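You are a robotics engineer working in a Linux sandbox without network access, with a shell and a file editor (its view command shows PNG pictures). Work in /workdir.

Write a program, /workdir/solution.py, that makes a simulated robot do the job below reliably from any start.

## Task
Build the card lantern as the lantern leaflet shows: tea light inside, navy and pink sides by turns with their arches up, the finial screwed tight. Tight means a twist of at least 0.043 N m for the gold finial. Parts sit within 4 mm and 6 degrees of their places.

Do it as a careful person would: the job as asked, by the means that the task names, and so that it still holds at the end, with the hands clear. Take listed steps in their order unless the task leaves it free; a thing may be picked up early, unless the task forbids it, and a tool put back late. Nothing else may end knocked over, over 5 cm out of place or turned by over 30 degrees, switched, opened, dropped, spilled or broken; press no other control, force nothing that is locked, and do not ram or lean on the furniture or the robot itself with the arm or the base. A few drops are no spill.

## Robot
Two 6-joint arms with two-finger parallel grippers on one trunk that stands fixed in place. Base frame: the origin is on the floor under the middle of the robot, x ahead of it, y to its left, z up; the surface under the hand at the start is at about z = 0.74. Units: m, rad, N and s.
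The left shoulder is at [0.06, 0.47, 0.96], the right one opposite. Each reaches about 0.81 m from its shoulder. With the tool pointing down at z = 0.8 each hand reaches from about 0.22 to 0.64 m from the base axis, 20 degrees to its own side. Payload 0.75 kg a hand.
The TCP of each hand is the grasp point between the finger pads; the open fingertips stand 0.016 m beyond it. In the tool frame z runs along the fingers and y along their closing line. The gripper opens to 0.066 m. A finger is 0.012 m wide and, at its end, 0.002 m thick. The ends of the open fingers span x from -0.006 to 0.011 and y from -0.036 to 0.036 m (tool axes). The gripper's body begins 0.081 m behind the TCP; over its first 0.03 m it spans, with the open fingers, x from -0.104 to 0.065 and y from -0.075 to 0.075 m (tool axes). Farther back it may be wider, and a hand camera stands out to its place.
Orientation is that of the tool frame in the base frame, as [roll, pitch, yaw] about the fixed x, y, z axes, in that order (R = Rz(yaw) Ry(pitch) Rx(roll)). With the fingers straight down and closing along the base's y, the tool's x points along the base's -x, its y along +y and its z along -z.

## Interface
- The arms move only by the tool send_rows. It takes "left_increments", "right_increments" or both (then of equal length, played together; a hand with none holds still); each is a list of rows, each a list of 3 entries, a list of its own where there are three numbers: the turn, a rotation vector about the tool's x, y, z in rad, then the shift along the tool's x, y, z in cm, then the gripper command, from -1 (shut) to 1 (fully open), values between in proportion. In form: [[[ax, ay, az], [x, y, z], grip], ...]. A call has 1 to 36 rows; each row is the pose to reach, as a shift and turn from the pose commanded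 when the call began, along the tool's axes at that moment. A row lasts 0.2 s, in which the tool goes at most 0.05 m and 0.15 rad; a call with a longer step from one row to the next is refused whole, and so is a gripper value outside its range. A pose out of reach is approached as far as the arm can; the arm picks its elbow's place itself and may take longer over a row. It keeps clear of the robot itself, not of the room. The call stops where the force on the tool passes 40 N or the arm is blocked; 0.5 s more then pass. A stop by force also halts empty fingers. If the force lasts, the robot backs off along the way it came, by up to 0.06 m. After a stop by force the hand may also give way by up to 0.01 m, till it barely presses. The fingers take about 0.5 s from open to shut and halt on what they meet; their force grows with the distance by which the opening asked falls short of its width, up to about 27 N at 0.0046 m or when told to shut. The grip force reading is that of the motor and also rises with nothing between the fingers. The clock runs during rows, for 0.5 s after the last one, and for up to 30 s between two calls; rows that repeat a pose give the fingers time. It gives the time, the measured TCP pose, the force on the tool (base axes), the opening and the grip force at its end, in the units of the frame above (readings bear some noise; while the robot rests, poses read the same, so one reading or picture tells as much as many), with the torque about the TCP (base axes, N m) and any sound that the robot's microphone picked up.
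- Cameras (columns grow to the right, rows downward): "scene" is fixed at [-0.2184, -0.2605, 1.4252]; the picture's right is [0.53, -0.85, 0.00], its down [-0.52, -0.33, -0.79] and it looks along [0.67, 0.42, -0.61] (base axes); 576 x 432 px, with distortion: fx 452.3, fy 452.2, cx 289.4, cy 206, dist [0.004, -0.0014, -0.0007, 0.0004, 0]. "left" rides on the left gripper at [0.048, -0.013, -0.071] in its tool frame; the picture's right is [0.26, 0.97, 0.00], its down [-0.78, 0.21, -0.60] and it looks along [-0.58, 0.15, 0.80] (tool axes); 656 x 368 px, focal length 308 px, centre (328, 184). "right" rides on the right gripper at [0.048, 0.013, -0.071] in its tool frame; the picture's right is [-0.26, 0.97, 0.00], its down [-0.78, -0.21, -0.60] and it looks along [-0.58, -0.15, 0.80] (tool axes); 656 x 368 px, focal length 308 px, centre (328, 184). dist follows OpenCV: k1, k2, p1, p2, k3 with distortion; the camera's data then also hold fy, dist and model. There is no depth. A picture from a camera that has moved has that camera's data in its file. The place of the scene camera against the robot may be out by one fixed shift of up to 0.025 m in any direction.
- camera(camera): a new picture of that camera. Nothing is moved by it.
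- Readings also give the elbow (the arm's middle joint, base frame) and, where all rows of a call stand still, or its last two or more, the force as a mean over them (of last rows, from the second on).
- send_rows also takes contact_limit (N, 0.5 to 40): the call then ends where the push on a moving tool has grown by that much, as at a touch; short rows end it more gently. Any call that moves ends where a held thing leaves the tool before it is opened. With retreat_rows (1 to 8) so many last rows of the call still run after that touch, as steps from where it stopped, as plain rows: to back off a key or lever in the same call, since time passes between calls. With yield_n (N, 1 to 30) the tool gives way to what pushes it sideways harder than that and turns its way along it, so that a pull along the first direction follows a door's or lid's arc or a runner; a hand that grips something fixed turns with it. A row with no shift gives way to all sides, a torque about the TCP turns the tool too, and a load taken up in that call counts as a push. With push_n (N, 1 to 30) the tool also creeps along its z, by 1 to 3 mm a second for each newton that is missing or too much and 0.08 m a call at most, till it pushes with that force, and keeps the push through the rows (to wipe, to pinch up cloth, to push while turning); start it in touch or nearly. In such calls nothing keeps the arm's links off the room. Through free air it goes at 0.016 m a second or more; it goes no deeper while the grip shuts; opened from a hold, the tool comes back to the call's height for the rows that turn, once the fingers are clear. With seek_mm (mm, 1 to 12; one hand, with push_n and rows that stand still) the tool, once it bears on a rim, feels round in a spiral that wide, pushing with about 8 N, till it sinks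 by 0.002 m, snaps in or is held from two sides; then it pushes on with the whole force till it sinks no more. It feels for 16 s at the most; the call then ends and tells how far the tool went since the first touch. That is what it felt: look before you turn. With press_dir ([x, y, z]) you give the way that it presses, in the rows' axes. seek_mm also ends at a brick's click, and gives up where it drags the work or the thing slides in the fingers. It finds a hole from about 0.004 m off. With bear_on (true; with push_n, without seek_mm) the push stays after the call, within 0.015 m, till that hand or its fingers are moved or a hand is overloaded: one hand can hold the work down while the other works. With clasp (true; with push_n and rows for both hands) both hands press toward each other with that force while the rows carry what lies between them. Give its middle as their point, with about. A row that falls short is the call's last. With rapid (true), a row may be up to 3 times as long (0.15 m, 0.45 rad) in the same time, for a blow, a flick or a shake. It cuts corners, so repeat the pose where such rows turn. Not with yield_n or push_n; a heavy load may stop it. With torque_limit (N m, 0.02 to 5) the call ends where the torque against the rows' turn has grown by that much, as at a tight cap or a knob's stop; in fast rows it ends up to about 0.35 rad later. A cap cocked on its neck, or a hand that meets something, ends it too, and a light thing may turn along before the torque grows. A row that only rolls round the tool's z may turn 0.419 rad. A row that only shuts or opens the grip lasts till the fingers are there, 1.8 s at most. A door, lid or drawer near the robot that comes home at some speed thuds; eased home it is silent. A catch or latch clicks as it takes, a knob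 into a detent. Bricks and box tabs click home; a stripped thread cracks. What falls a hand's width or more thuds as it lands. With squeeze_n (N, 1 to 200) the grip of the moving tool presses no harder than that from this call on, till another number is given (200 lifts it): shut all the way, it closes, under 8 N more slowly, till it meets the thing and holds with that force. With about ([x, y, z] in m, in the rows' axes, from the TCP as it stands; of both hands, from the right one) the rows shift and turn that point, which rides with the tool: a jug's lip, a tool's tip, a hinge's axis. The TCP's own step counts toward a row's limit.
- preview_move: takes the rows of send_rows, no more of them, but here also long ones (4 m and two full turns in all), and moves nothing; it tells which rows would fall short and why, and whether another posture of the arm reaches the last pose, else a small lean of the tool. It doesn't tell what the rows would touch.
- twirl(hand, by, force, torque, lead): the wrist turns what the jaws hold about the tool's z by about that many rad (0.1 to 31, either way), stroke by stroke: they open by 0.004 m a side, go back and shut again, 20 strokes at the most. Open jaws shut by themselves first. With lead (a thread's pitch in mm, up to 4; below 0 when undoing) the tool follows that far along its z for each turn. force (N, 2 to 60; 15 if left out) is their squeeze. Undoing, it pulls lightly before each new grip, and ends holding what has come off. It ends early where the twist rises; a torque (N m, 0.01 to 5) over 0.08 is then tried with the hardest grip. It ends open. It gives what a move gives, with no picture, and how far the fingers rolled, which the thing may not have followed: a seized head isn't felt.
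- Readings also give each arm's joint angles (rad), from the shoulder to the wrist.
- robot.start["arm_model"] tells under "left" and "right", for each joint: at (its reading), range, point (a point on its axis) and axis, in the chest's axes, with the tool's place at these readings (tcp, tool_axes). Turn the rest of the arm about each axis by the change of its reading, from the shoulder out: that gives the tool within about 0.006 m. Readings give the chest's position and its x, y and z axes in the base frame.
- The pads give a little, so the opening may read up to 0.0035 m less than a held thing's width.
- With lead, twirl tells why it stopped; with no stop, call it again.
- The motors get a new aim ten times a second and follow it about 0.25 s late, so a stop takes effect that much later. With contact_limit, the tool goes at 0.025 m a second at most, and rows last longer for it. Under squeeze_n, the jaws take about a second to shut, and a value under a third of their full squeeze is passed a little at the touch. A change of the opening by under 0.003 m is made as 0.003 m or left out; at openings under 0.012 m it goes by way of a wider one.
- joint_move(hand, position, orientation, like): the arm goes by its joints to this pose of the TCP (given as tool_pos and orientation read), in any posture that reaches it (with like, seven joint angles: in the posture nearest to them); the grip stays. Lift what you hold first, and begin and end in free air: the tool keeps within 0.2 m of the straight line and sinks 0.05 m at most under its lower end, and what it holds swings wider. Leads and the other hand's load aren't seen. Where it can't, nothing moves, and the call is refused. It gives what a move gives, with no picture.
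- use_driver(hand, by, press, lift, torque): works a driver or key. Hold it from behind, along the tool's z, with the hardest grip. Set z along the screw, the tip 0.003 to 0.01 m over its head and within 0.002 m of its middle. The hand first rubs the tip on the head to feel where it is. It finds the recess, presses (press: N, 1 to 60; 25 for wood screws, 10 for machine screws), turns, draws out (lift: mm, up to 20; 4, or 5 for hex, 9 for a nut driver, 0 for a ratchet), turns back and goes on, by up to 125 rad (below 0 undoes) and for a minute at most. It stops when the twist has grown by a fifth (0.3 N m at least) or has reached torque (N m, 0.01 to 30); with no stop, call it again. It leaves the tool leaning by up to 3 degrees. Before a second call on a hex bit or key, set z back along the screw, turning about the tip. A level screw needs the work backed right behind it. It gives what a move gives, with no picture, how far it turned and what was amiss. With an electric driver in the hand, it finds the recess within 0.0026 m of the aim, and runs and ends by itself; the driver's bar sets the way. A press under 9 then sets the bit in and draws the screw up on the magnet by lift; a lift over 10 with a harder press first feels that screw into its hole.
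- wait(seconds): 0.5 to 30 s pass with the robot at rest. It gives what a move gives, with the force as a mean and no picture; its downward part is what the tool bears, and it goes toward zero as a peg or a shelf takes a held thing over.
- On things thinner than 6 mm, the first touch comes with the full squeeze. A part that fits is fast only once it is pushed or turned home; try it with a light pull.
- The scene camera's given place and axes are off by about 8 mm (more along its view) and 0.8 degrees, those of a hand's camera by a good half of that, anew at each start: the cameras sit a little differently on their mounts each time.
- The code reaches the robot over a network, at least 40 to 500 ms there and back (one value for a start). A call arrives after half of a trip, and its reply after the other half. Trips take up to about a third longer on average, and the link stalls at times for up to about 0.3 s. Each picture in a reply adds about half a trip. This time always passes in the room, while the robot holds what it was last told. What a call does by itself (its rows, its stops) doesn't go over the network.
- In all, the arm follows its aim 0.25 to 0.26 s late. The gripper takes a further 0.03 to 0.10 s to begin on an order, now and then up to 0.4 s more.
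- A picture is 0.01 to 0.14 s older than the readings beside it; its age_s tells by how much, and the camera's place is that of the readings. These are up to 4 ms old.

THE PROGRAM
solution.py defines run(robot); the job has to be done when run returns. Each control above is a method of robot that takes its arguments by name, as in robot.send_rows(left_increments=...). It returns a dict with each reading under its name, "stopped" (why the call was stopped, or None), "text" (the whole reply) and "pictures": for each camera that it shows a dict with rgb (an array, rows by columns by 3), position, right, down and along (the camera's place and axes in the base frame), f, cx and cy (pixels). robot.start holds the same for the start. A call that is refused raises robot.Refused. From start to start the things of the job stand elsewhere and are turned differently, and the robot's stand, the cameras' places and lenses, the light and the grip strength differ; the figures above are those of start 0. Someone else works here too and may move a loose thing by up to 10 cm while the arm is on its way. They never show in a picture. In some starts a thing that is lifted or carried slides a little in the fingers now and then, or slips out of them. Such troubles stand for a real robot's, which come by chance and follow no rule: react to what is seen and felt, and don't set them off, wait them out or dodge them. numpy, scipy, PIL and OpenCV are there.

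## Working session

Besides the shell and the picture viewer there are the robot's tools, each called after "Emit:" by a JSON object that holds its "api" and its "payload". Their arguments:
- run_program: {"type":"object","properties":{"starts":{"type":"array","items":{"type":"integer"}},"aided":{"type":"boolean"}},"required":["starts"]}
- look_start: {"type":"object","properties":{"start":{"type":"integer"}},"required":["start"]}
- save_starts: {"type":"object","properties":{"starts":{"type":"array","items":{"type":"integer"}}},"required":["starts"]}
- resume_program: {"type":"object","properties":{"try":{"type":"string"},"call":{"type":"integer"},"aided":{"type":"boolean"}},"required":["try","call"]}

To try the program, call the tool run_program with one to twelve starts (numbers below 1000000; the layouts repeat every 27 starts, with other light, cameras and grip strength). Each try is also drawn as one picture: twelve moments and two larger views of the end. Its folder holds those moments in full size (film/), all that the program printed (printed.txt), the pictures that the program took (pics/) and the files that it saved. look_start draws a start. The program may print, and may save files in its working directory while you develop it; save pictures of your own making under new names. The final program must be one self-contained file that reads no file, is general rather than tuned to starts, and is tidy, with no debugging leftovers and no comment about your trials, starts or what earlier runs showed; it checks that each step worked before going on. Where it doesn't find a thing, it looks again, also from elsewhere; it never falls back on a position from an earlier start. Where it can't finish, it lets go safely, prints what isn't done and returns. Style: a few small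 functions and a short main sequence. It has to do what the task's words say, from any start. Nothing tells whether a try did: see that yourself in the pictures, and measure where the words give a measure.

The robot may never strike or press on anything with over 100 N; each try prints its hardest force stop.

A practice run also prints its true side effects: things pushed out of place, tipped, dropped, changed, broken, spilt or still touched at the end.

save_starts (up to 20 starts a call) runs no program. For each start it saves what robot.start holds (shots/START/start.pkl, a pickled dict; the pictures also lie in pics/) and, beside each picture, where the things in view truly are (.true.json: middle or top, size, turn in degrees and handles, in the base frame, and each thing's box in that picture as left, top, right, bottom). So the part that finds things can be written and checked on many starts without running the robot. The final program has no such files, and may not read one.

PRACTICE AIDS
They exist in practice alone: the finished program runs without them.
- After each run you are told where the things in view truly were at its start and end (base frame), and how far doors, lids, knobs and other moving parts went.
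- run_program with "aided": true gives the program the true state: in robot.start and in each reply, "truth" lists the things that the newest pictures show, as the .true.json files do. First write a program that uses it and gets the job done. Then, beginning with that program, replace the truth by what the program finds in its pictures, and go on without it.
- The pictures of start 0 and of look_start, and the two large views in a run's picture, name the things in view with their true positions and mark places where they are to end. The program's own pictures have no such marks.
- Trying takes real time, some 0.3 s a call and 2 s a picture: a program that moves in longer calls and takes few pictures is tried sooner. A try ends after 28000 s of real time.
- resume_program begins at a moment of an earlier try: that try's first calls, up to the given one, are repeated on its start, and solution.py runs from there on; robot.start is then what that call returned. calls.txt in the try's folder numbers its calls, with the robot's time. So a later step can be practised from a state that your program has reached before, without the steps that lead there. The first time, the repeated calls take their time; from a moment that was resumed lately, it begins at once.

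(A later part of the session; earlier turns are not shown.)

```bash
cd /workdir; cat src/1_geometry.py src/2_*.py src/3_*.py
```

```text
"""Builds the card lantern with two arms.

Both hand cameras match edge models of the parts, and one Kalman filter keeps
the poses of all things together with the errors of the arms and cameras.
Lengths are in mm, poses are 4 x 4 matrices.
"""
from itertools import product

import cv2
import numpy as np
from scipy.ndimage import gaussian_filter1d
from scipy.spatial.transform import Rotation

EYE = np.eye(4)
DEG = np.pi / 180
RNG = np.random.default_rng(0)


class Trouble(Exception):
    """A step did not work."""


# ---------------------------------------------------------------- geometry

def shift(x=0., y=0., z=0.):
    return np.array([[1, 0, 0, x], [0, 1, 0, y], [0, 0, 1, z], [0, 0, 0, 1.]])


def rx(a):
    c, s = np.cos(a), np.sin(a)
    return np.array([[1, 0, 0, 0], [0, c, -s, 0], [0, s, c, 0], [0, 0, 0, 1]])


def ry(a):
    c, s = np.cos(a), np.sin(a)
    return np.array([[c, 0, s, 0], [0, 1, 0, 0], [-s, 0, c, 0], [0, 0, 0, 1]])


def rz(a):
    c, s = np.cos(a), np.sin(a)
    return np.array([[c, -s, 0, 0], [s, c, 0, 0], [0, 0, 1, 0], [0, 0, 0, 1]])


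def frame(axes, origin):
    u, _, v = np.linalg.svd(axes)
    T = shift(*origin)
    T[:3, :3] = u @ v
    return T


def inv(T):
    out = shift(*(-T[:3, 3] @ T[:3, :3]))
    out[:3, :3] = T[:3, :3].T
    return out


def apply(T, points):
    return np.asarray(points) @ T[:3, :3].T + T[:3, 3]


def twist(v):
    """The pose for a shift v[:3] and a rotation vector v[3:]."""
    T = shift(*v[:3])
    T[:3, :3] = cv2.Rodrigues(np.array(v[3:], float))[0]
    return T


def untwist(T):
    return np.concatenate([T[:3, 3], Rotation.from_matrix(T[:3, :3]).as_rotvec()])


def norm(v):
    return np.linalg.norm(v, axis=-1)


def unit(v):
    return v / (norm(v)[..., None] + 1e-12)


def heading(v):
    return np.arctan2(v[1], v[0]) / DEG


def lever(points):
    """How points move with a small twist: an array of 3 x 6 matrices."""
    axes = np.broadcast_to(np.eye(3), (len(points), 3, 3))
    return np.concatenate([axes, np.cross(axes, points[:, None]).swapaxes(1, 2)], 2)


def ngon(radius, n, phase=0.):
    a = phase * DEG + 2 * np.pi * np.arange(n) / n
    return radius * np.c_[np.cos(a), np.sin(a)]


def hexagon(radius):
    return ngon(radius, 6, 30)


def rect(x0, x1, y0, y1):
    return np.array([[x0, y0], [x1, y0], [x1, y1], [x0, y1]], float)


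def trigon(face, corner):
    """A triangle with cut corners, by the distances of its faces and corner flats."""
    half = (corner - face / 2) / np.sin(60 * DEG)
    return np.vstack([[[face, -half], [face, half]] @ rz(120 * DEG * k)[:2, :2].T for k in range(3)])


class Shape:
    """Edges to find in pictures, and convex solids that hide things or are in the way.

    An edge holds its two ends, the normals of its two faces, whether it shows
    only as an outline, and its slack: how far the real edge may lie off it.
    The solids have points on their edges and core points, which show the colour.
    """

    def __init__(self, colour=None):
        self.colour, self.edges, self.solids = colour, np.zeros((0, 14)), []
        self.points, self.core = np.zeros((0, 3)), np.zeros((0, 3))

    def add(self, a, b, n1, n2, smooth, slack):
        one = np.ones((len(a), 1))
        self.edges = np.r_[self.edges, np.c_[a, b, n1 * one, n2 * one, smooth * one[:, 0], slack * one]]

    def lines(self, corners, T, slack, closed=True):
        """Lines on the face that lies in the x-y plane of T."""
        a = apply(T, np.c_[corners, np.zeros(len(corners))])
        ends = (a, np.roll(a, -1, 0)) if closed else (a[::2], a[1::2])
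        self.add(*ends, T[:3, 2], T[:3, 2], False, slack)
        return self

    def loft(self, sections, T=EYE, slack=None, skip=(), solid=True):
        """A body through sections (outline, height); without slack it has no edges to find."""
        rings = [apply(T, np.c_[p, np.full(len(p), z)]) for p, z in sections]
        ends = [np.roll(r, -1, 0) for r in rings]
        sides = [unit(np.cross(ends[k] - rings[k] + ends[k + 1] - rings[k + 1], rings[k + 1] - rings[k]))
                 for k in range(len(rings) - 1)]
        up = np.tile(T[:3, 2], (len(rings[0]), 1))
        faces = [-up, *sides, up]
        around = [(rings[k], ends[k], faces[k], faces[k + 1]) for k in range(len(rings))]
        along = [(rings[k], rings[k + 1], np.roll(n, 1, 0), n) for k, n in enumerate(sides)]
        for k, (a, b, n1, n2) in enumerate(around + along):
            if slack is not None and k not in skip:
                self.add(a, b, n1, n2, (n1 * n2).sum(1) > 0.9, slack)
            if solid and (k < len(rings) or len(a) < 12):
                steps = np.linspace(0, 1, int(norm(b - a).max() / 6) + 2)[:-1, None, None]
                points = (a + steps * (b - a)).reshape(-1, 3)
                self.points = np.r_[self.points, points]
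                self.core = np.r_[self.core, 0.85 * points[::3] + 0.15 * np.vstack(rings).mean(0)]
        if solid:
            n, p = np.vstack([*sides, -up[0], up[0]]), np.vstack([*rings[:-1], rings[0][0], rings[-1][0]])
            self.solids.append(np.c_[n, -(n * p).sum(1)])
        return self

    def prism(self, outline, z0, z1, T=EYE, slack=None, **kw):
        return self.loft([(outline, z0), (outline, z1)], T, slack, **kw)


class Bulk:
    """The solids of several shapes at their poses."""

    def __init__(self, placed):
        solids = [s @ back for shape, T in placed for back in [inv(T)] for s in shape.solids]
        self.planes = np.vstack(solids).astype('f')
        self.starts = np.cumsum([0] + [len(s) for s in solids[:-1]])
        self.points = np.vstack([apply(T, shape.points) for shape, T in placed])

    def heights(self, points):
        return self.planes[:, :3] @ points.T.astype('f') + self.planes[:, 3:]

    def distance(self, points):
        return np.maximum.reduceat(self.heights(points), self.starts).min(0)

    def gap(self, other):
        def near(a, b):
            close = ((a.points > b.points.min(0) - 40) & (a.points < b.points.max(0) + 40)).all(1)
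            return b.distance(a.points[close]).min(initial=40)
        return min(near(self, other), near(other, self))

    def hides(self, points, eye):
        a, b = self.heights(eye[None]) + 0.3, self.heights(points) + 0.3
        t = a / (a - b + np.float32(1e-9))
        enter = np.maximum.reduceat(np.where(a > 0, np.where(b > 0, 2, t), 0), self.starts)
        leave = np.minimum.reduceat(np.where((a <= 0) & (b > 0), t, 1), self.starts)
        return ((0 < enter) & (enter < leave)).any(0)


# ------------------------------------------------- the kit and the robot's body

GREEN, WOOD, WHITE, NAVY, PINK, GOLD, BLACK = range(7)
PALETTE = np.array([[0, 0, 0], [.32, -.14, .2], [.23, .05, .2], [.13, .55, -.7], [.6, .16, -.4], [.4, -.6, -.35],
                    [.2, .08, -1.2]])
MAT_HEIGHT, PLINTH_TOP, POST_LENGTH, CARD_HEIGHT, BOSS_TOP, STUD_TOP = 750., 18., 121., 100., 52.5, 60.
SOCKETS = [rz((30 + 60 * k) * DEG) @ shift(52) for k in range(6)]
RECESS, CROWN = shift(z=13), shift(z=PLINTH_TOP + CARD_HEIGHT)
SIDES = [rz(60 * k * DEG) @ shift(45.03, 0, PLINTH_TOP) for k in range(6)]
STAND = [shift(x, y) @ rz(np.pi) for x in (17, 75) for y in (160, 212, 264)]
RACK = [shift(x, y) for x in (13, 79) for y in (-130, -206, -282)]
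RING_REST = shift(-117, 205, 9)
MAT = rect(-215, 125, -317, 317)


def plinth_shape():
    s = Shape(WOOD).prism(hexagon(70), 0, PLINTH_TOP, slack=0.05, skip=[0])
    for T in SOCKETS:
        s.lines(trigon(5.8, 8.8), T @ shift(z=PLINTH_TOP), 0.05)
    return s.lines(ngon(19.6, 32), shift(z=PLINTH_TOP), 0.1)


def board_shape():
    """The board with all that is fixed on it; its origin is under the plinth's middle."""
    s = Shape().prism(rect(-1, 93.2, 142, 282), 0, 18, slack=0.2, skip=[0])
    for T in RACK:
        s.prism(rect(-8.5, 8.5, -19, 19), 0, 16, T)
    for y in (-330, 317):
        s.prism(rect(-215, 125, y, y + 13), 0, 14)
    return s.lines([[125, -300], [125, 300], [-215, -300], [-215, 300]], EYE, 1., closed=False)


def post_shape():
    s = Shape().prism(trigon(5.5, 8.5), 0, POST_LENGTH, slack=0.05)
    for k in range(3):
        s.lines([[z, y] for y in (-1.2, 1.2) for z in (0, -POST_LENGTH)],
                rz(120 * DEG * k) @ shift(5.5) @ ry(90 * DEG), 0.1, closed=False)
    return s


def card_shape():
    s = Shape().prism(rect(-1, 1, -23, 23), 0, CARD_HEIGHT, slack=0.05)
    s.edges[:, 12] = True
    window = np.r_[[[-15, 11], [15, 11]], ngon(15, 16)[:9] + [0, 72]]
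    for face in (90, 270):
        s.lines(window, rz(face * DEG) @ rx(90 * DEG) @ shift(z=0.8), 0.15)
    return s


def ring_shape():
    s = Shape(WOOD).prism(hexagon(68), 0, 7, slack=0.05, solid=False).lines(hexagon(34), shift(z=7), 0.05)
    for k, T in enumerate(SOCKETS):
        s.lines(trigon(6.07, 9.07), T @ shift(z=7), 0.05)
        s.prism(np.array([[29.4, -17], [58.9, -34], [58.9, 34], [29.4, 17]]), 0, 7, rz(60 * DEG * k))
    return s


def roof_shape():
    s = Shape(NAVY).loft([(hexagon(70.8), 6.9), (hexagon(70.8), 8.8), (hexagon(14.9), 38.7)],
                         slack=0.15, skip=[2, 3, 4])
    s.prism(hexagon(14.9), 38.7, BOSS_TOP, slack=0.1).prism(ngon(2.9, 12), BOSS_TOP, STUD_TOP, slack=0.2)
    for k in range(6):
        s.lines([[x, y] for y in (-1, 1) for x in (2, 61)],
                rz((30 + 60 * k) * DEG) @ shift(14.9, 0, 39) @ ry(28.1 * DEG), 0.3, closed=False)
    return s.prism(hexagon(33), 0, 6.9)


def tea_light_shape():
    return Shape(WHITE).prism(ngon(18.5, 32), 0, 17.5, slack=0.2).prism(ngon(4, 6), 17.5, 36)


def finial_shape():
    profile = (9.2, 3.6), (11, 7.5), (11, 14.3), (9.05, 19.2), (4.8, 21.3), (0.5, 22.1)
    s = Shape(GOLD).loft([(ngon(r, 20), z) for r, z in profile], slack=0.15, skip=[5])
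    return s.prism(ngon(7.8, 20), 0, 3.6, slack=0.15, skip=[1])


def finger_shape(side):
    base, knee, tip = [(rect(x0, x1, *sorted([0, thick * side])), z)
                       for x0, x1, thick, z in ((-27, 27, 28, -80), (-20, 21, 24, -40), (-1.7, 8.7, 2, 16))]
    return Shape().loft([base, knee]).loft([knee, tip])


def tips_shape():
    s = Shape()
    for side in (1, -1):
        s.loft([(rect(-11.6, 15.2, *sorted([35.5 * side, 46.9 * side])), -15),
                (rect(-1.5, 8.5, *sorted([33 * side, 34.6 * side])), 16)], slack=0.4, skip=[0])
    s.edges[:, 12] = True
    return s


BOARD, PLINTH, POST, CARD, RING = board_shape(), plinth_shape(), post_shape(), card_shape(), ring_shape()
ROOF, TEA_LIGHT, FINIAL = roof_shape(), tea_light_shape(), finial_shape()
ROOM = Shape().prism(rect(-260, 400, -600, 700), -60, 0).loft(
    [(rect(185, 400, -500, 600), 0), (rect(260, 400, -500, 600), 350)])
ROOM.points = ROOM.points[:1]

FINGERS, OPEN_TIPS = {1: finger_shape(1), -1: finger_shape(-1)}, tips_shape()
PALM = Shape().prism(rect(-22, 22, -75, 75), -108, -75).prism(rect(-30, 24, -28, 28), -225, -80)
PALM.prism(rect(-104, -25, -32, 32), -137, -92).prism(rect(20, 65, -25, 25), -97, -74)
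LINK = Shape().prism(rect(-30, 30, -35, 35), -20, 300)
HAND_CAMERA = {side: frame([[.25573 * s, -.77551, -.57722], [.96675, .20508 * s, .15277 * s], [0, -.59709, .80217]],
                           [48.12, -12.72 * s, -70.74]) for side, s in (('left', 1), ('right', -1))}


def hand_parts(tool, opening):
    return [(PALM, tool), *[(finger, tool @ shift(y=side * opening / 2)) for side, finger in FINGERS.items()]]


class Chain:
    """The kinematics of one arm."""

    LOW = np.array([-3., -1.8, 0.35, -3., -1.8, -3.])
    HIGH = np.array([3., 1.21, 3., 3., 2.15, 3.])
    SOFTNESS = np.array([7, 7, 4, 30, 9, 50])
    ELBOW, FOREARM, HAND = np.array([59.55, 0, 300]), 300., 199.7

    def __init__(self, shoulder):
        self.shoulder = shoulder

    def links(self, q):
        upper = shift(*self.shoulder) @ rz(q[0]) @ ry(q[1])
        fore = upper @ shift(*self.ELBOW) @ ry(q[2])
        return upper, fore, fore @ shift(z=self.FOREARM) @ rz(q[3]) @ ry(q[4]) @ rz(q[5]) @ shift(z=self.HAND)

    def tool(self, q):
        return self.links(q)[2]

    def solve(self, T, near):
        """The joint angles for a tool pose that are nearest to `near`, or None."""
        w = T[:3, 3] - self.HAND * T[:3, 2] - self.shoulder
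        a, b, lean = norm(self.ELBOW), self.FOREARM, np.arctan2(self.ELBOW[0], self.ELBOW[2])
        cos = (w @ w - a * a - b * b) / (2 * a * b)
        if cos > 1:
            return None
        bend, pan = np.arccos(max(cos, -1)), np.arctan2(w[1], w[0])
        rise = np.arctan2(np.hypot(w[0], w[1]), w[2]) - np.arctan2(b * np.sin(bend), a + b * np.cos(bend))
        M = (rz(pan) @ ry(rise + bend)).T @ T
        q = np.array([pan, rise - lean, bend + lean, np.arctan2(M[1, 2], M[0, 2]),
                      np.arccos(np.clip(M[2, 2], -1, 1)), np.arctan2(M[2, 1], -M[2, 0])])
        both = (np.array([q, q * [1, 1, 1, 1, -1, 1] + [0, 0, 0, np.pi, 0, np.pi]]) + np.pi) % (2 * np.pi) - np.pi
        return both[np.abs(both - near).sum(1).argmin()]

    def sag(self, q):
        """How far gravity pulls each joint off its command."""
        elbow = (self.ELBOW[0] * np.cos(q[1]) + self.ELBOW[2] * np.sin(q[1])) / 1000
        s, c = np.sin(q[1] + q[2]), np.cos(q[1] + q[2])
        hand = s * np.cos(q[4]) + c * np.cos(q[3]) * np.sin(q[4])
        fore = 3.31 * s + 0.74 * hand
        roll = -0.74 * s * np.sin(q[3]) * np.sin(q[4])
        pitch = 0.74 * (c * np.sin(q[4]) + s * np.cos(q[3]) * np.cos(q[4]))
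        return np.array([0, 3.05 * (fore + 19.1 * elbow), 1.75 * fore, 20 * roll, 2 + 4 * pitch, 0]) / 1000


# ------------------------------------------------------------------ estimation

class World:
    """A Kalman filter over the poses of the things and the errors of the arms and cameras."""

    def __init__(self):
        self.x, self.P = np.zeros(0), np.zeros((0, 0))
        self.things, self.arms, self.board, self.plinth, self.plan = [], [], None, None, None

    def states(self, sigmas):
        index = len(self.x) + np.arange(len(sigmas))
        self.x, self.P = np.pad(self.x, (0, len(index))), np.pad(self.P, (0, len(index)))
        self.loosen(index, sigmas)
        return index

    def loosen(self, index, sigmas, keep=0.):
        """Forgets all but the share `keep` of these states and adds the doubt `sigmas`."""
        self.P = self.P.copy()
        self.x[index] *= keep
        self.P[index] *= keep
        self.P[:, index] *= keep
        self.P[index, index] += np.square(sigmas)

    def relative(self, a, b):
        """The pose of b in a, and how it changes with the states."""
        A, B = a.pose(self.x), b.pose(self.x)
        T, J = inv(A) @ B, np.zeros((6, len(self.x)))
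        in_a, in_b = set(a.depends()), set(b.depends())
        for i in in_a | in_b:
            x = self.x.copy()
            x[i] += 1e-5
            D = inv(T) @ inv(a.pose(x) if i in in_a else A) @ (b.pose(x) if i in in_b else B) / 1e-5
            J[:, i] = *D[:3, 3], D[2, 1], D[0, 2], D[1, 0]
        return T, J

    def covariance(self, a, b):
        J = self.relative(a, b)[1]
< truncated lines 380-440 >
....attach(*self.source, doubt([1, 1, 0.5], [1, 1.5, 2]))

    def leeway(self):
        """The states by which it can slide, in the fingers or on the board, and how far."""
        if self.loose():
            return self.index, doubt([7, 7, 0], [0, 0, 6])
        for arm in self.world.arms:
            if arm.held is self:
                return arm.pads.index, doubt([5, 0.2, 5], [1, 6, 1])
        return None

    def turn(self, R):
        """Turns the thing's frame by one of its symmetries."""
        world, A = self.world, np.kron(np.eye(2), R[:3, :3].T)
        self.rest, world.x[self.index] = self.rest @ R, A @ world.x[self.index]
        world.P[self.index] = A @ world.P[self.index]
        world.P[:, self.index] = world.P[:, self.index] @ A.T


class Lens:
    """Projects the edges of shapes into a camera's picture."""

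    def __init__(self, focal, centre, size):
        self.focal, self.centre, self.size = focal, np.array(centre) - 0.5, np.array(size)

    def project(self, points):
        return self.focal * points[..., :2] / np.maximum(points[..., 2:], 1) + self.centre

    def samples(self, shape, T, step=3.):
        """Points on the edges that face the camera: (edge, point, pixel, normal in the picture)."""
        a, b, n1, n2 = np.split(shape.edges[:, :12], 4, 1)
        view = inv(T)[:3, 3] - (a + b) / 2
        front1, front2 = (view * n1).sum(1) > 0, (view * n2).sum(1) > 0
        A, B = apply(T, a), apply(T, b)
        length = np.clip(norm(self.project(A) - self.project(B)), 1e-3, 600)
        shown = np.where(shape.edges[:, 12] > 0, front1 != front2, front1 | front2) & (length > 1.5)
        count = shown * np.clip((length - 3) // step, 1, 120 // step).astype(int)
        edge = np.repeat(np.arange(len(a)), count)
        rank = np.arange(len(edge)) - np.repeat(np.cumsum(count) - count, count)
        t = 0.5 + ((rank + 0.5) / count[edge] - 0.5) * np.maximum(1 - 3 / length[edge], 0)
        points = a[edge] + (b - a)[edge] * t[:, None]
        seen = apply(T, points)
        pixels = self.project(seen)
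        along = unit(self.project(seen + 1e-3 * (B - A)[edge]) - pixels)
        keep = (seen[:, 2] > 20) & (pixels > 4).all(1) & (pixels < self.size - 5).all(1)
        return edge[keep], points[keep], pixels[keep], along[keep, ::-1] * [-1, 1]

    def flow(self, T, points):
        """How the pixels of points move with a small twist of their thing."""
        p = apply(T, points)
        slope = np.concatenate([np.broadcast_to(np.eye(2), (len(p), 2, 2)), -p[:, :2, None] / p[:, 2:, None]], 2)
        return self.focal / p[:, 2:, None] * slope @ T[:3, :3] @ lever(points)

    def visible(self, shape, T, others, step=3.):
        """The samples that neither the shape itself nor `others` (in the camera's frame) hide."""
        found = self.samples(shape, T, step)
        points, eye = apply(T, found[1]), np.zeros(3)
        keep = ~Bulk([(shape, T)]).hides(points, eye)
        keep[keep] = ~others.hides(points[keep], eye)
        return [v[keep] for v in found]

    def slack(self, shape, T, edge, points):
        """How many pixels the real edges may lie off these samples."""
        return shape.edges[edge, 13] * self.focal / apply(T, points)[:, 2]

    def weights(self, shape, T, edge, points, pixels, normals):
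        """The weight of each sample: none where edges crowd, and little for each of many on one edge."""
        apart = pixels[:, None] - pixels
        across, along = (apart * normals[:, None]).sum(2), (apart * normals[:, None, ::-1] * [1, -1]).sum(2)
        crowded = ((np.abs(across) < 2.2) & (np.abs(along) < 2) & (np.abs(normals @ normals.T) > 0.98)
                   & (edge[:, None] != edge)).any(1)
        bias = 0.1 ** 2 + self.slack(shape, T, edge, points) ** 2
        return np.where(crowded, 0.03, 1) / (0.2 ** 2 + bias * np.bincount(edge)[edge])


def colours(rgb):
    """Names the colour of each pixel; the palette holds log(r / g), log(b / g) and log(g) against the mat's."""
    r, g, b = np.log(cv2.GaussianBlur(rgb, (0, 0), 0.8) + 6).transpose(2, 0, 1)
    tint, mat = np.dstack([r - g, b - g, g]), (2 * g - r - b > 0.15) & (r - b < 0.2) & (g > 4)
    tint -= np.median(tint[mat], 0) if mat.sum() > 2000 else (-0.15, -0.1, 4.9)
    return norm((tint[:, :, None] - PALETTE) * [1, 1, 0.2]).argmin(2)


class Picture:
    """One picture, in which the things' edges are found and their poses measured."""

    def __init__(self, camera, data):
        rgb, focal, centre = np.ascontiguousarray(data['rgb']), data['f'], (data['cx'], data['cy'])
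        if 'dist' in data:
            given = np.array([[focal, 0, centre[0]], [0, data['fy'], centre[1]], [0, 0, 1]])
            wanted = np.array([[focal, 0, centre[0]], [0, focal, centre[1]], [0, 0, 1]])
            rgb = cv2.undistort(rgb, given, np.array(data['dist']), None, wanted)
        self.camera, self.world, self.rgb = camera, camera.world, rgb.astype('f')
        self.lens = Lens(focal, centre, rgb.shape[1::-1])
        self.linear = 200 * (self.rgb / 200) ** 2.2
        soft = cv2.GaussianBlur(self.rgb, (0, 0), 0.8)
        gx, gy = cv2.Sobel(soft, -1, 1, 0) / 8, cv2.Sobel(soft, -1, 0, 1) / 8
        xx, xy, yy = (gx * gx).sum(2), (gx * gy).sum(2), (gy * gy).sum(2)
        strength, angle = np.sqrt(xx + yy), np.arctan2(2 * xy, xx - yy)
        strength = strength ** 2 / (strength ** 2 + 7 ** 2)
        self.oriented = np.dstack([strength * np.exp(4 * np.cos(angle - k * np.pi / 4) - 4)
                                   for k in range(8)]).astype('f')
        self.blurred, self.colours = {}, np.pad(colours(self.rgb), 1, constant_values=BLACK)

    def pixels(self, points):
        """The rows and columns of points in the padded map of colours."""
        u = np.clip(self.lens.project(apply(inv(self.camera.pose()), points)) + 1.5, 0, self.lens.size + 1).astype(int)
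        return u[..., 1], u[..., 0]

    def shows(self, thing):
        """The colours where the thing should be in view."""
        points = apply(thing.pose(), thing.shape.core)
        found = self.colours[self.pixels(points)]
        return found[(found != BLACK) & ~self.others(thing).hides(apply(inv(self.camera.pose()), points), np.zeros(3))]

    def lacks(self, thing):
        """Whether the thing's edges should be in view and are not."""
        return 0 < self.fit(thing, thing.shape, self.others(thing))[0] < 0.35

    def locate(self):
        """The pose of the board at which its green mat and wooden plinth fit the colours best."""
        places = np.mgrid[0:1000:4, -800:800:4, MAT_HEIGHT:MAT_HEIGHT + 1][..., 0].transpose(1, 2, 0)
        seen, found = self.colours[self.pixels(places)], []
        for yaw in np.arange(-30, 31, 2) * DEG:
            pattern = np.full((201, 201), -1, 'f')
            for outline, value in ((MAT, 1), (hexagon(70), -1)):
                cv2.fillConvexPoly(pattern, (outline @ rz(-yaw)[:2, :2] / 4 + 100.5)[:, ::-1].astype('i'), value)
            score = cv2.filter2D((seen == GREEN).astype('f') - (seen == WOOD), -1, pattern,
                                 borderType=cv2.BORDER_CONSTANT)
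            found.append((score.max(), shift(*places.reshape(-1, 3)[score.argmax()]) @ rz(yaw)))
        return max(found, key=lambda f: f[0])[1]

    def spot(self, thing):
        """Searches the mat for a patch of the thing's colour and size and measures it there; tells whether it did."""
        world, board, shape, free = self.world, self.world.board, thing.shape, self.colours.astype('uint8')
        if shape.colour is None:
            return False
        for other, T in world.placed([thing, board]):
            corners = np.c_[self.pixels(apply(T, other.points))[::-1]].astype('i')
            cv2.fillConvexPoly(free, cv2.convexHull(corners), BLACK)
        size = norm(shape.points[:, :2]).max()
        places = np.mgrid[-225:126:4, -310:311:4, 0:1].reshape(3, -1).T
        core, rim = [free[self.pixels(apply(board.pose(), places[:, None] + p))]
                     for p in (shape.core[::2], np.c_[ngon(size + 5, 24), np.full(24, 8)])]
        score = (np.where(core == shape.colour, 1, -0.5 * (core != BLACK)).mean(1)
                 + 0.4 * np.where(rim == GREEN, 1, -1 * (rim == shape.colour)).mean(1))
        trace(' spot', thing.name, '%.2f' % score.max(), places[score.argmax()])
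        before = thing.parent, thing.rest, world.x.copy(), world.P
        if score.max() > 0.7:
            thing.attach(board, shift(*places[score.argmax()]), doubt([4 + size / 10] * 2 + [0.2], [0.2, 0.2, 17]))
            if self.measure(thing, 0.55):
                return True
        thing.parent, thing.rest, world.x, world.P = before
        return False

    def evidence(self, pixels, normals, blur):
        """How much of an edge of the right direction lies near these pixels."""
        if blur not in self.blurred:
            near = cv2.GaussianBlur(self.oriented, (0, 0), blur)
            self.blurred[blur] = np.pad(np.sqrt(near * (0.6 + blur) / 1.6), ((1, 1), (1, 1), (0, 0)))
        way = np.round(np.arctan2(normals[:, 1], normals[:, 0]) * 8 / np.pi).astype(int) % 8
        u = np.clip(pixels + 1.5, 0, self.lens.size + 1).astype(int)
        return self.blurred[blur][u[..., 1], u[..., 0], way]

    def offsets(self, pixels, normals, reach):
        """How far along each normal the nearest clear edge lies; nan where there is none."""
        s = np.arange(-reach - 2, reach + 2.1, 0.5)
        line = pixels[:, None] + normals[:, None] * s[:, None]
        side = normals[:, None, ::-1] * [1, -1]
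        profile = sum(cv2.remap(self.linear, (line + k * side).astype('f'), None, cv2.INTER_CUBIC)
                      for k in (-1, 0, 1)) / 3
        g = 2 * norm(gaussian_filter1d(profile, 1.2, axis=1, order=1))
        contrast = (g / np.sqrt(np.maximum(norm(profile), 4)))[:, 1:-1]
        a, b, c = g[:, :-2], g[:, 1:-1], g[:, 2:]
        at = s[1:-1] + 0.25 * np.clip((a - c) / np.minimum(a - 2 * b + c, -1e-6), -2, 2)
        score = ((b > a) & (b >= c) & (contrast > 0.3) & (np.abs(at) <= reach)) \
            * np.sqrt(np.minimum(contrast, 2)) * np.exp(-(at / reach) ** 2)
        best = score.argmax(1)[:, None]
        return np.where(score.max(1) > 0, np.take_along_axis(at, best, 1)[:, 0], np.nan)

    def search(self, shape, T, S, others):
        """Likely poses within the doubt S round T, by annealing a swarm on the edge evidence."""
        _, points, pixels, normals = self.lens.visible(shape, T, others)
        if len(points) < 12:
            return []
        some = RNG.permutation(len(points))[:250]
        points, normals, root = points[some], normals[some], np.linalg.cholesky(S + 1e-12 * np.eye(6))
        J = (normals[:, None] @ self.lens.flow(T, points))[:, 0]
        _, spread, axes = np.linalg.svd(J @ root, full_matrices=False)
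        spread, root = spread / np.sqrt(len(points)), root @ axes.T
        if norm(spread) < 0.7:
            return [T]
        swarm = RNG.normal(size=(1500, 6)) * 1.3
        for blur in [b for b in (8, 8, 4, 4, 2, 2) if b < 0.6 * norm(spread)] + [1, 1, 0.5]:
            moves = swarm @ root.T
            turns = T[:3, :3] @ Rotation.from_rotvec(moves[:, 3:]).as_matrix()
            turned = points.astype('f') @ turns.swapaxes(1, 2).astype('f')
            pixels = self.lens.project(turned + apply(T, moves[:, :3])[:, None].astype('f'))
            score = self.evidence(pixels, normals, blur).mean(1) - 0.003 * (swarm ** 2).sum(1)
            best = swarm[np.argsort(-score)[:50]]
            jitter = RNG.normal(size=(1000, 6)) * np.minimum(0.6 * blur / (spread + 1e-9), 0.5)
            swarm = np.r_[best, np.tile(best, (20, 1)) + jitter]
        picks = [best[0]]
        for pick in [np.zeros(6), *best]:
            if len(picks) < 4 and min(norm((pick - p) * spread) for p in picks) > 1.5:
                picks.append(pick)
        return [T @ twist(root @ p) for p in picks]

    def refine(self, shape, T, expected, S, others):
        """Fits the edges closely.

        Gives the share of them found (less for a far pose), the pose, and the curvature and slope of its likelihood.
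        """
        stiff = np.linalg.inv(S + 1e-12 * np.eye(6))
        for reach in (3.5, 2.5, 2):
            edge, points, pixels, normals = self.lens.visible(shape, T, others)
            if len(points) < 12:
                return 0, T, None, None
            found, slack = self.offsets(pixels, normals, reach), self.lens.slack(shape, T, edge, points)
            weight = self.lens.weights(shape, T, edge, points, pixels, normals) * np.isfinite(found)
            aims = pixels + np.nan_to_num(found)[:, None] * normals
            for _ in range(3):
                miss = ((aims - self.lens.project(apply(T, points))) * normals).sum(1)
                J = (normals[:, None] @ self.lens.flow(T, points))[:, 0]
                WJ = J.T * weight / (1 + (miss / np.hypot(0.3 * reach - 0.25, slack)) ** 2)
                step = np.linalg.solve(WJ @ J + stiff, WJ @ miss + stiff @ untwist(inv(T) @ expected))
                T = T @ twist(step)
        good = np.isfinite(found) * np.exp(-(miss / np.hypot(0.8, slack / 2)) ** 2)
        off = untwist(inv(expected) @ T)
        return good.mean() - 0.002 * off @ stiff @ off, T, WJ @ J, WJ @ (miss - J @ step)

    def others(self, thing):
        placed = self.world.placed([thing]) + [part for arm in self.world.arms for part in arm.parts()]
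        back = inv(self.camera.pose())
        return Bulk([(shape, back @ T) for shape, T in placed])

    def fit(self, node, shape, others):
        T, J = self.world.relative(self.camera, node)
        S = J @ self.world.P @ J.T
        fits = [self.refine(shape, start, T, S, others) for start in self.search(shape, T, S, others)]
        share, *fit = max(fits, key=lambda f: f[0], default=[0])
        trace('fit', self, node, share, T, S, fit)
        return share, fit

    def fingertips(self):
        """Measures by the open fingertips how the camera sits on its hand."""
        share, fit = self.fit(self.camera.parent, OPEN_TIPS, Bulk([(LINK, shift(z=-1000))]))
        if share > 0.65:
            self.world.fuse(self.camera, self.camera.parent, *fit)

    def measure(self, thing, least=0.5, slid=True):
        """Measures the thing's pose, also if it has slid unnoticed; tells whether it was seen."""
        if thing.parent is None and thing is not self.world.board:
            return False
        world, others = self.world, self.others(thing)
        share, fit = self.fit(thing, thing.shape, others)
        if slid and 0 < share < 0.75 and thing.leeway():
            before = world.P
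            world.loosen(*thing.leeway(), 1)
            wider = self.fit(thing, thing.shape, others)
            if wider[0] > max(share + 0.1, least + 0.1):
                share, fit = wider
            else:
                world.P = before
        if share >= least:
            world.fuse(self.camera, thing, *fit)
        return share >= least
```

```bash
cd /workdir; sed -n 30,112p src/3_vision.py | head -5; sed -n 1,105p src/3_vision.py | sed -n 36,105p; cat src/4_arm.py src/5_plan.py
```

```text
        for i in in_a | in_b:
            x = self.x.copy()
            x[i] += 1e-5
            D = inv(T) @ inv(a.pose(x) if i in in_a else A) @ (b.pose(x) if i in in_b else B) / 1e-5
            J[:, i] = *D[:3, 3], D[2, 1], D[0, 2], D[1, 0]

    def covariance(self, a, b):
        J = self.relative(a, b)[1]
        return J @ self.P @ J.T

    def gain(self, J, H, P):
        return P @ J.T @ np.linalg.inv(np.eye(6) + H @ J @ P @ J.T)

    def fuse(self, a, b, seen, H, pull):
        """Takes in a pose of b in a, with the curvature H and the slope `pull` of its likelihood."""
        prior = self.x
        for _ in range(3):
            T, J = self.relative(a, b)
            K = self.gain(J, H, self.P)
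            self.x = prior + K @ (pull + H @ (untwist(inv(T) @ seen) + J @ (self.x - prior)))
        self.P = self.P - K @ H @ J @ self.P
        self.P = (self.P + self.P.T) / 2

    def named(self, name, parent=None):
        return [t for t in self.things if t.name == name and parent in (None, t.parent)]

    def placed(self, without=()):
        return [(t.shape, t.pose()) for t in self.things if t not in without and (t.parent or t is self.board)]


def doubt(mm, degrees):
    return np.r_[np.broadcast_to(mm, 3), np.broadcast_to(degrees, 3) * DEG]


class Node:
    """A frame with an uncertain pose in its parent's frame."""

    def __init__(self, world, parent, rest, sigmas):
        self.world, self.parent, self.rest, self.index = world, parent, rest, world.states(sigmas)

    def depends(self):
        return [*self.index, *(self.parent.depends() if self.parent else [])]

    def local(self, x=None):
        return self.rest @ twist((self.world.x if x is None else x)[self.index])

    def pose(self, x=None):
        return (self.parent.pose(x) if self.parent else EYE) @ self.local(x)

    def attach(self, parent, rest, sigmas):
        self.parent, self.rest = parent, rest
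        self.world.loosen(self.index, sigmas)


class Thing(Node):
    """A part of the kit. It has no parent while its place is not known."""

    def __init__(self, world, name, shape, parent=None, rest=EYE, sigmas=np.zeros(6)):
        super().__init__(world, parent, rest, sigmas)
        self.name, self.shape, self.source = name, shape, (parent, rest)
        world.things.append(self)

    def loose(self):
        """Whether it lies free on the board; the posts and sides stand in holders."""
        return self.parent is self.world.board and self.shape not in (POST, CARD)

    def put_back(self):
        """Takes it to be where it was picked up."""
        self.attach(*self.source, doubt([1, 1, 0.5], [1, 1.5, 2]))

    def leeway(self):
        """The states by which it can slide, in the fingers or on the board, and how far."""
        if self.loose():
            return self.index, doubt([7, 7, 0], [0, 0, 6])
        for arm in self.world.arms:

# ------------------------------------------------------------------------ arms

class Arm(Node):
    """One arm. As a node it is the true tool frame, which lies off the readings."""

    def __init__(self, world, robot, side):
        super().__init__(world, None, EYE, doubt(0.5, 0.12))
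        self.robot, self.side, self.sign = robot, side, 1 if side == 'left' else -1
        self.chain = Chain(1000 * np.array(robot.start['chest position']) + [60, 470 * self.sign, 0])
        self.offset, self.flex = world.states(np.array([1.5, 1.5, 1.5, 3.5, 2, 2]) * DEG), world.states([1.] * 4)
        self.camera = Node(world, self, HAND_CAMERA[side], doubt([3, 3, 6], 0.5))
        self.pads = Node(world, self, EYE, doubt(0, 0))
        self.q, self.held, self.exact = None, None, False
        self.way, self.trim = np.ones(6), np.zeros((2, 6))
        self.read(robot.start)
        self.command, self.grip = self.chain.tool(self.q - self.chain.sag(self.q)), self.opening / 33 - 1
        world.arms.append(self)

    def read(self, reply):
        turn = Rotation.from_euler('xyz', reply[self.side + '_orientation']).as_matrix()
        rough = np.array(reply[self.side + '_joint angles'])[[0, 1, 3, 4, 5, 6]] * self.mirror()
        q = self.chain.solve(frame(turn, 1000 * np.array(reply[self.side + '_tool_pos'])), rough)
        q = rough if q is None or np.abs(q - rough).max() > 0.03 else q
        if self.q is not None:
            keep = np.exp(-0.005 - norm(q - self.q))
            self.world.loosen(self.index, doubt(0.5, 0.12) * np.sqrt(1 - keep ** 2), keep)
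        self.q, self.opening = q, 1000 * reply[self.side + '_opening']

    def mirror(self):
        return np.array([-self.sign, 1, 1, -self.sign, 1, -self.sign])

    def depends(self):
        return [*self.index, *self.offset, *self.flex]

    def error(self, q, x):
        return x[self.offset] + self.chain.sag(q) * [0, *x[self.flex], 0]

    def pose(self, x=None, q=None):
        x, q = self.world.x if x is None else x, self.q if q is None else q
        return self.chain.tool(q + self.error(q, x)) @ self.local(x)

    def parts(self, q=None, opening=None):
        q = self.q if q is None else q
        upper, fore, tool = self.chain.links(q + self.error(q, self.world.x))
        opening = self.opening if opening is None else opening
        return hand_parts(tool @ self.local(), opening) + [(LINK, upper), (LINK, fore)]

    def reach(self, T, near=None):
        """The readings at which the tool truly is at T, or None."""
        q = self.chain.solve(T @ inv(self.local()), np.array([0, 0, 0, 0, 1, 0]) if near is None else near)
        if q is None:
            return None
        q = q - self.error(q, self.world.x)
        return q if (q > Chain.LOW).all() and (q < Chain.HIGH).all() else None

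    def line(self, start, end, near, step=8.):
        """Joint angles along the straight way between two tool poses, or None."""
        move, path = untwist(inv(start) @ end), [near]
        count = int(max(norm(move[:3]) / step, norm(move[3:]) / 0.06)) + 1
        for k in range(1, count + 1):
            q = self.reach(start @ twist(move * k / count), path[-1])
            if q is None or np.abs(q - path[-1]).max() > 0.45:
                return None
            path.append(q)
        return path[1:]

    def take(self, reply):
        for arm in self.world.arms:
            arm.read(reply)
        trace('reply', self, reply)
        return reply

    def send(self, commands):
        """Plays commanded tool poses as rows."""
        poses = [self.command]
        for T in commands:
            start, move = poses[-1], untwist(inv(poses[-1]) @ T)
            count = int(max(norm(move[:3]) / 48, norm(move[3:]) / 0.149)) + 1
            poses += [start @ twist(move * (k + 1) / count) for k in range(count)]
        for k in range(1, len(poses), 36):
            moves = [untwist(inv(self.command) @ T).round(7) for T in poses[k:k + 36]]
            rows = [[m[3:].tolist(), (m[:3] / 10).tolist(), float(self.grip)] for m in moves]
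            reply = self.take(self.robot.send_rows(**{self.side + '_increments': rows}))
            self.command = poses[k:k + 36][-1]
            if reply['stopped'] or any('out of reach' in key for key in reply):
                self.command, self.exact = self.chain.tool(self.q - self.chain.sag(self.q)), False
                if reply['stopped']:
                    raise Trouble(f'the {self.side} arm stopped: {reply["stopped"]}')
                return

    def aim(self, q):
        """The command that takes the arm to q against gravity and friction."""
        sag = self.chain.sag(q)
        friction = np.array([2.5, 8 + 340 * abs(sag[1]), 6, 3, 2.5, 3]) / 1000
        return self.chain.tool(q - sag + self.trim[0] + (friction + self.trim[1]) * self.way)

    def drive(self, path, free=True):
        """Follows joint angles, a row each. In free air, what it misses by trims the next moves."""
        rows, furthest = [], self.q
        for q, ahead in zip(path, [*path[2:], path[-1], path[-1]]):
            back = ((furthest - ahead) * self.way > 0.002) & ((q - furthest) * self.way < 0.002)
            self.way = np.where(back, -self.way, self.way)
            furthest = np.where((q - furthest) * self.way > 0, q, furthest)
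            rows.append(self.aim(q))
        trace('drive', self, path, free)
        self.send(rows)
        if free:
            error = np.clip(path[-1] - self.q, -0.02, 0.02)
            self.trim = np.clip(self.trim + [0.35 * error, 0.3 * error * self.way], -0.02, 0.02)

    def go(self, T, step=8., free=True):
        """Moves the tool straight to T."""
        path = self.line(self.pose(), T, self.q, step)
        if path is None:
            raise Trouble(f'the {self.side} arm cannot reach its aim')
        self.drive(path, free)

    def exert(self, q, point, force):
        """How far to command the joints beyond q for a force (N) at a point of the tool frame."""
        J = np.array([apply(self.chain.tool(q + d), point) - apply(self.chain.tool(q), point)
                      for d in 1e-5 * np.eye(6)])
        return Chain.SOFTNESS * (J @ force) / 10

    def hold(self):
        """The pose of the held thing in the tool frame."""
        return self.pads.local() @ self.held.local()

    def miss(self, T, points):
        return norm(apply(self.pose(), points) - apply(T, points)).max()

    def settle(self, T, within=1.2, points=((0, 0, 0),), tries=4):
        """Moves to T and corrects until the points (tool frame) are that near their places."""
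        for _ in range(tries):
            if self.miss(T, points) < within:
                break
            self.go(T)

    def jump(self, q):
        """Goes by the joints, which also makes the commanded pose known again."""
        self.command, self.exact, self.trim = self.chain.tool(q - self.chain.sag(q)), True, 0 * self.trim
        self.take(self.robot.joint_move(
            hand=self.side, position=(self.command[:3, 3] / 1000).tolist(),
            orientation=Rotation.from_matrix(self.command[:3, :3]).as_euler('xyz').tolist(),
            like=np.insert(q * self.mirror(), 2, 0).tolist()))

    def fingers(self, opening):
        before, self.grip = self.grip, float(np.clip(opening / 33 - 1, -1, 1))
        if self.grip != before:
            self.send([self.command] * 2)

    def picture(self):
        return Picture(self.camera, self.robot.camera(camera=self.side)['pictures'][self.side])


# -------------------------------------------------------------------- planning

def pointing(azimuth, tilt):
    """A tool with a level closing line, leaning from straight down toward an azimuth (degrees)."""
    return rz(azimuth * DEG) @ ry((180 - tilt) * DEG)


def partner(arm):
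    return next(a for a in arm.world.arms if a is not arm)


def load(arm, tool):
    return [(arm.held.shape, tool @ arm.hold())] if arm.held else []


def body(arm, q, opening=None):
    return Bulk(arm.parts(q, opening) + load(arm, arm.pose(q=q)))


def surroundings(arm, without=(), other=True):
    """All that the arm must keep clear of."""
    world, mate = arm.world, partner(arm)
    placed = world.placed([arm.held, *without] + ([] if other else [mate.held]))
    return Bulk(placed + [(ROOM, world.board.pose())] + (mate.parts() if other else []))


def strain(q):
    """How awkward a posture is: a stretched elbow, a straight wrist, joints near their ends."""
    if q is None:
        return np.inf
    over = [q[1] - 1.05, 1.6 - q[2], 0.9 - q[2], 0.7 - q[2], 0.5 - abs(q[4]), q[4] - 1.85, abs(q[3]) - 2, abs(q[5]) - 2]
    return np.maximum(over, 0) ** 2 @ [300, 0.3, 12, 100, 16, 60, 3, 3]


def between(a, b, step):
    """Joint angles from a to b, so close that the hand moves by about `step` from one to the next."""
    count = int(np.abs(b - a) @ [550, 550, 450, 200, 250, 100] / step / 1.5) + 1
    return [a + (b - a) * k / count for k in range(1, count + 1)]


def route(arm, goal, margin=25.):
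    """Joint angles to pass on a free way to the goal, or None."""
    room = surroundings(arm)
    ends = [(arm.pose(q=q)[:3, 3], room.gap(body(arm, q))) for q in (arm.q, goal)]

    def free(a, b):
        for q in sorted(between(a, b, 14), key=lambda _: RNG.random()):
            at = arm.pose(q=q)[:3, 3]
            if room.gap(body(arm, q)) < min(margin, *(0.7 * gap - 1 + 0.1 * norm(at - p) for p, gap in ends)):
                return False
        return True

    def exits(q):
        T, found = arm.pose(q=q), [q]
        back = unit((arm.chain.shoulder - T[:3, 3]) * [1, 1, 0])
        for up, far in ((60, 0), (50, 50), (130, 0), (130, 60), (20, 120), (130, 130), (220, 130)):
            via = arm.reach(shift(*(far * back + [0, 0, up])) @ T, q)
            if via is not None and np.abs(via - q).max() < 1.5 and free(q, via):
                found.append(via)
        return found

    def length(way):
        return np.abs(np.diff(way, axis=0) * [3, 3, 2, 1, 1, 0.5]).max(1).sum()

    if free(arm.q, goal):
        return [goal]
    pairs = sorted(product(exits(arm.q), exits(goal)), key=lambda p: length([arm.q, *p, goal]))
    for middle in ([], [home(arm)]):
        for a, b in pairs:
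            way = [a, *middle, b]
            if all(free(p, q) for p, q in zip(way, way[1:])):
                return [q for p, q in zip([arm.q, *way], [*way, goal]) if q is not p]
    return None


def home(arm):
    return arm.reach(shift(330, 330 * arm.sign, 1050) @ pointing(-25 * arm.sign, 15))


def travel(arm, goal, make_room=True):
    """Takes the arm through free air to these joint angles; the other one gives way if it has to."""
    if goal is None:
        raise Trouble(f'the {arm.side} arm cannot reach its aim')
    if not arm.exact:
        arm.jump(arm.q)
    crowded = Bulk(partner(arm).parts()).gap(body(arm, goal)) < 30
    way = None if crowded and make_room else route(arm, goal)
    if way is None and make_room:
        travel(partner(arm), home(partner(arm)), False)
        way = route(arm, goal)
    if way is None:
        raise Trouble(f'no free way for the {arm.side} arm')
    trace('route', arm, way)
    arm.trim *= 0.3
    path = [q for a, b in zip([arm.q, *way], way) for q in [*between(a, b, 36), b]]
    arm.drive(path[:-1])
    if np.abs(arm.q - goal).max() > 0.3:
        arm.jump(goal)


def information(lens, T, shape, others):
    """What a picture would tell about the pose of a shape at T."""
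    found = lens.visible(shape, T, others, 6.)
    if len(found[0]) < 10:
        return np.zeros((6, 6))
    J = (found[3][:, None] @ lens.flow(T, found[1]))[:, 0]
    return J.T * lens.weights(shape, T, *found) @ J


def views(arm, focus, clear):
    """Free postures from which the arm's camera looks at a point."""
    room, camera = surroundings(arm), HAND_CAMERA[arm.side]
    for azimuth, tilt, distance, low in product(range(-100, 101, 20), (-10, 5, 20, 35, 50), (170, 230, 310), (0, 0.35)):
        ray = distance * unit(np.array([0, -low, 1]))
        T = shift(*focus) @ pointing(azimuth - 30 * arm.sign, tilt) @ shift(*-apply(camera, ray))
        q = arm.reach(T)
        if q is not None and strain(q) < 1.5:
            hand = body(arm, q, 66)
            if room.gap(hand) > 20 and (clear is None or clear.gap(hand) > 20):
                yield q


def station(arms, things, clear=None, elsewhere=False):
    """Takes a free hand to where its camera tells most about these things against the plinth; gives that arm."""
    world, lens = things[0].world, Lens(308, (328, 184), (656, 368))
    focus = np.mean([apply(t.pose(), t.shape.points).mean(0) for t in things], 0)
    targets = [(t, lever(t.shape.points[::5]), world.covariance(world.plinth, t)) for t in things]
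    targets.append((world.plinth, lever(apply(inv(world.plinth.pose()), [focus])), np.diag(doubt(1, 0.3) ** 2)))
    rest = {(arm, t): world.placed([t]) + partner(arm).parts() for arm in arms for t, _, _ in targets}

    def outlook(arm, q):
        back, own, spread = inv(arm.pose(q=q) @ arm.camera.local()), arm.parts(q, 66), 0
        for t, L, S in targets:
            H = information(lens, back @ t.pose(), t.shape, Bulk([(s, back @ T) for s, T in rest[arm, t] + own]))
            spread += np.sqrt(np.einsum('nij,jk,nik->', L, np.linalg.solve(np.eye(6) + S @ H, S), L) / len(L))
        return spread * (1 + 0.1 * norm(q - arm.q) + 0.1 * strain(q))

    places = [(arm, q) for arm in arms for q in views(arm, focus, clear) if not elsewhere or norm(q - arm.q) > 0.5]
    for arm, q in sorted(places, key=lambda place: outlook(*place)):
        if route(arm, q):
            trace('station', arm.side, q, outlook(arm, q))
            travel(arm, q, False)
            arm.fingers(66)
            return arm
    return arms[0]
```

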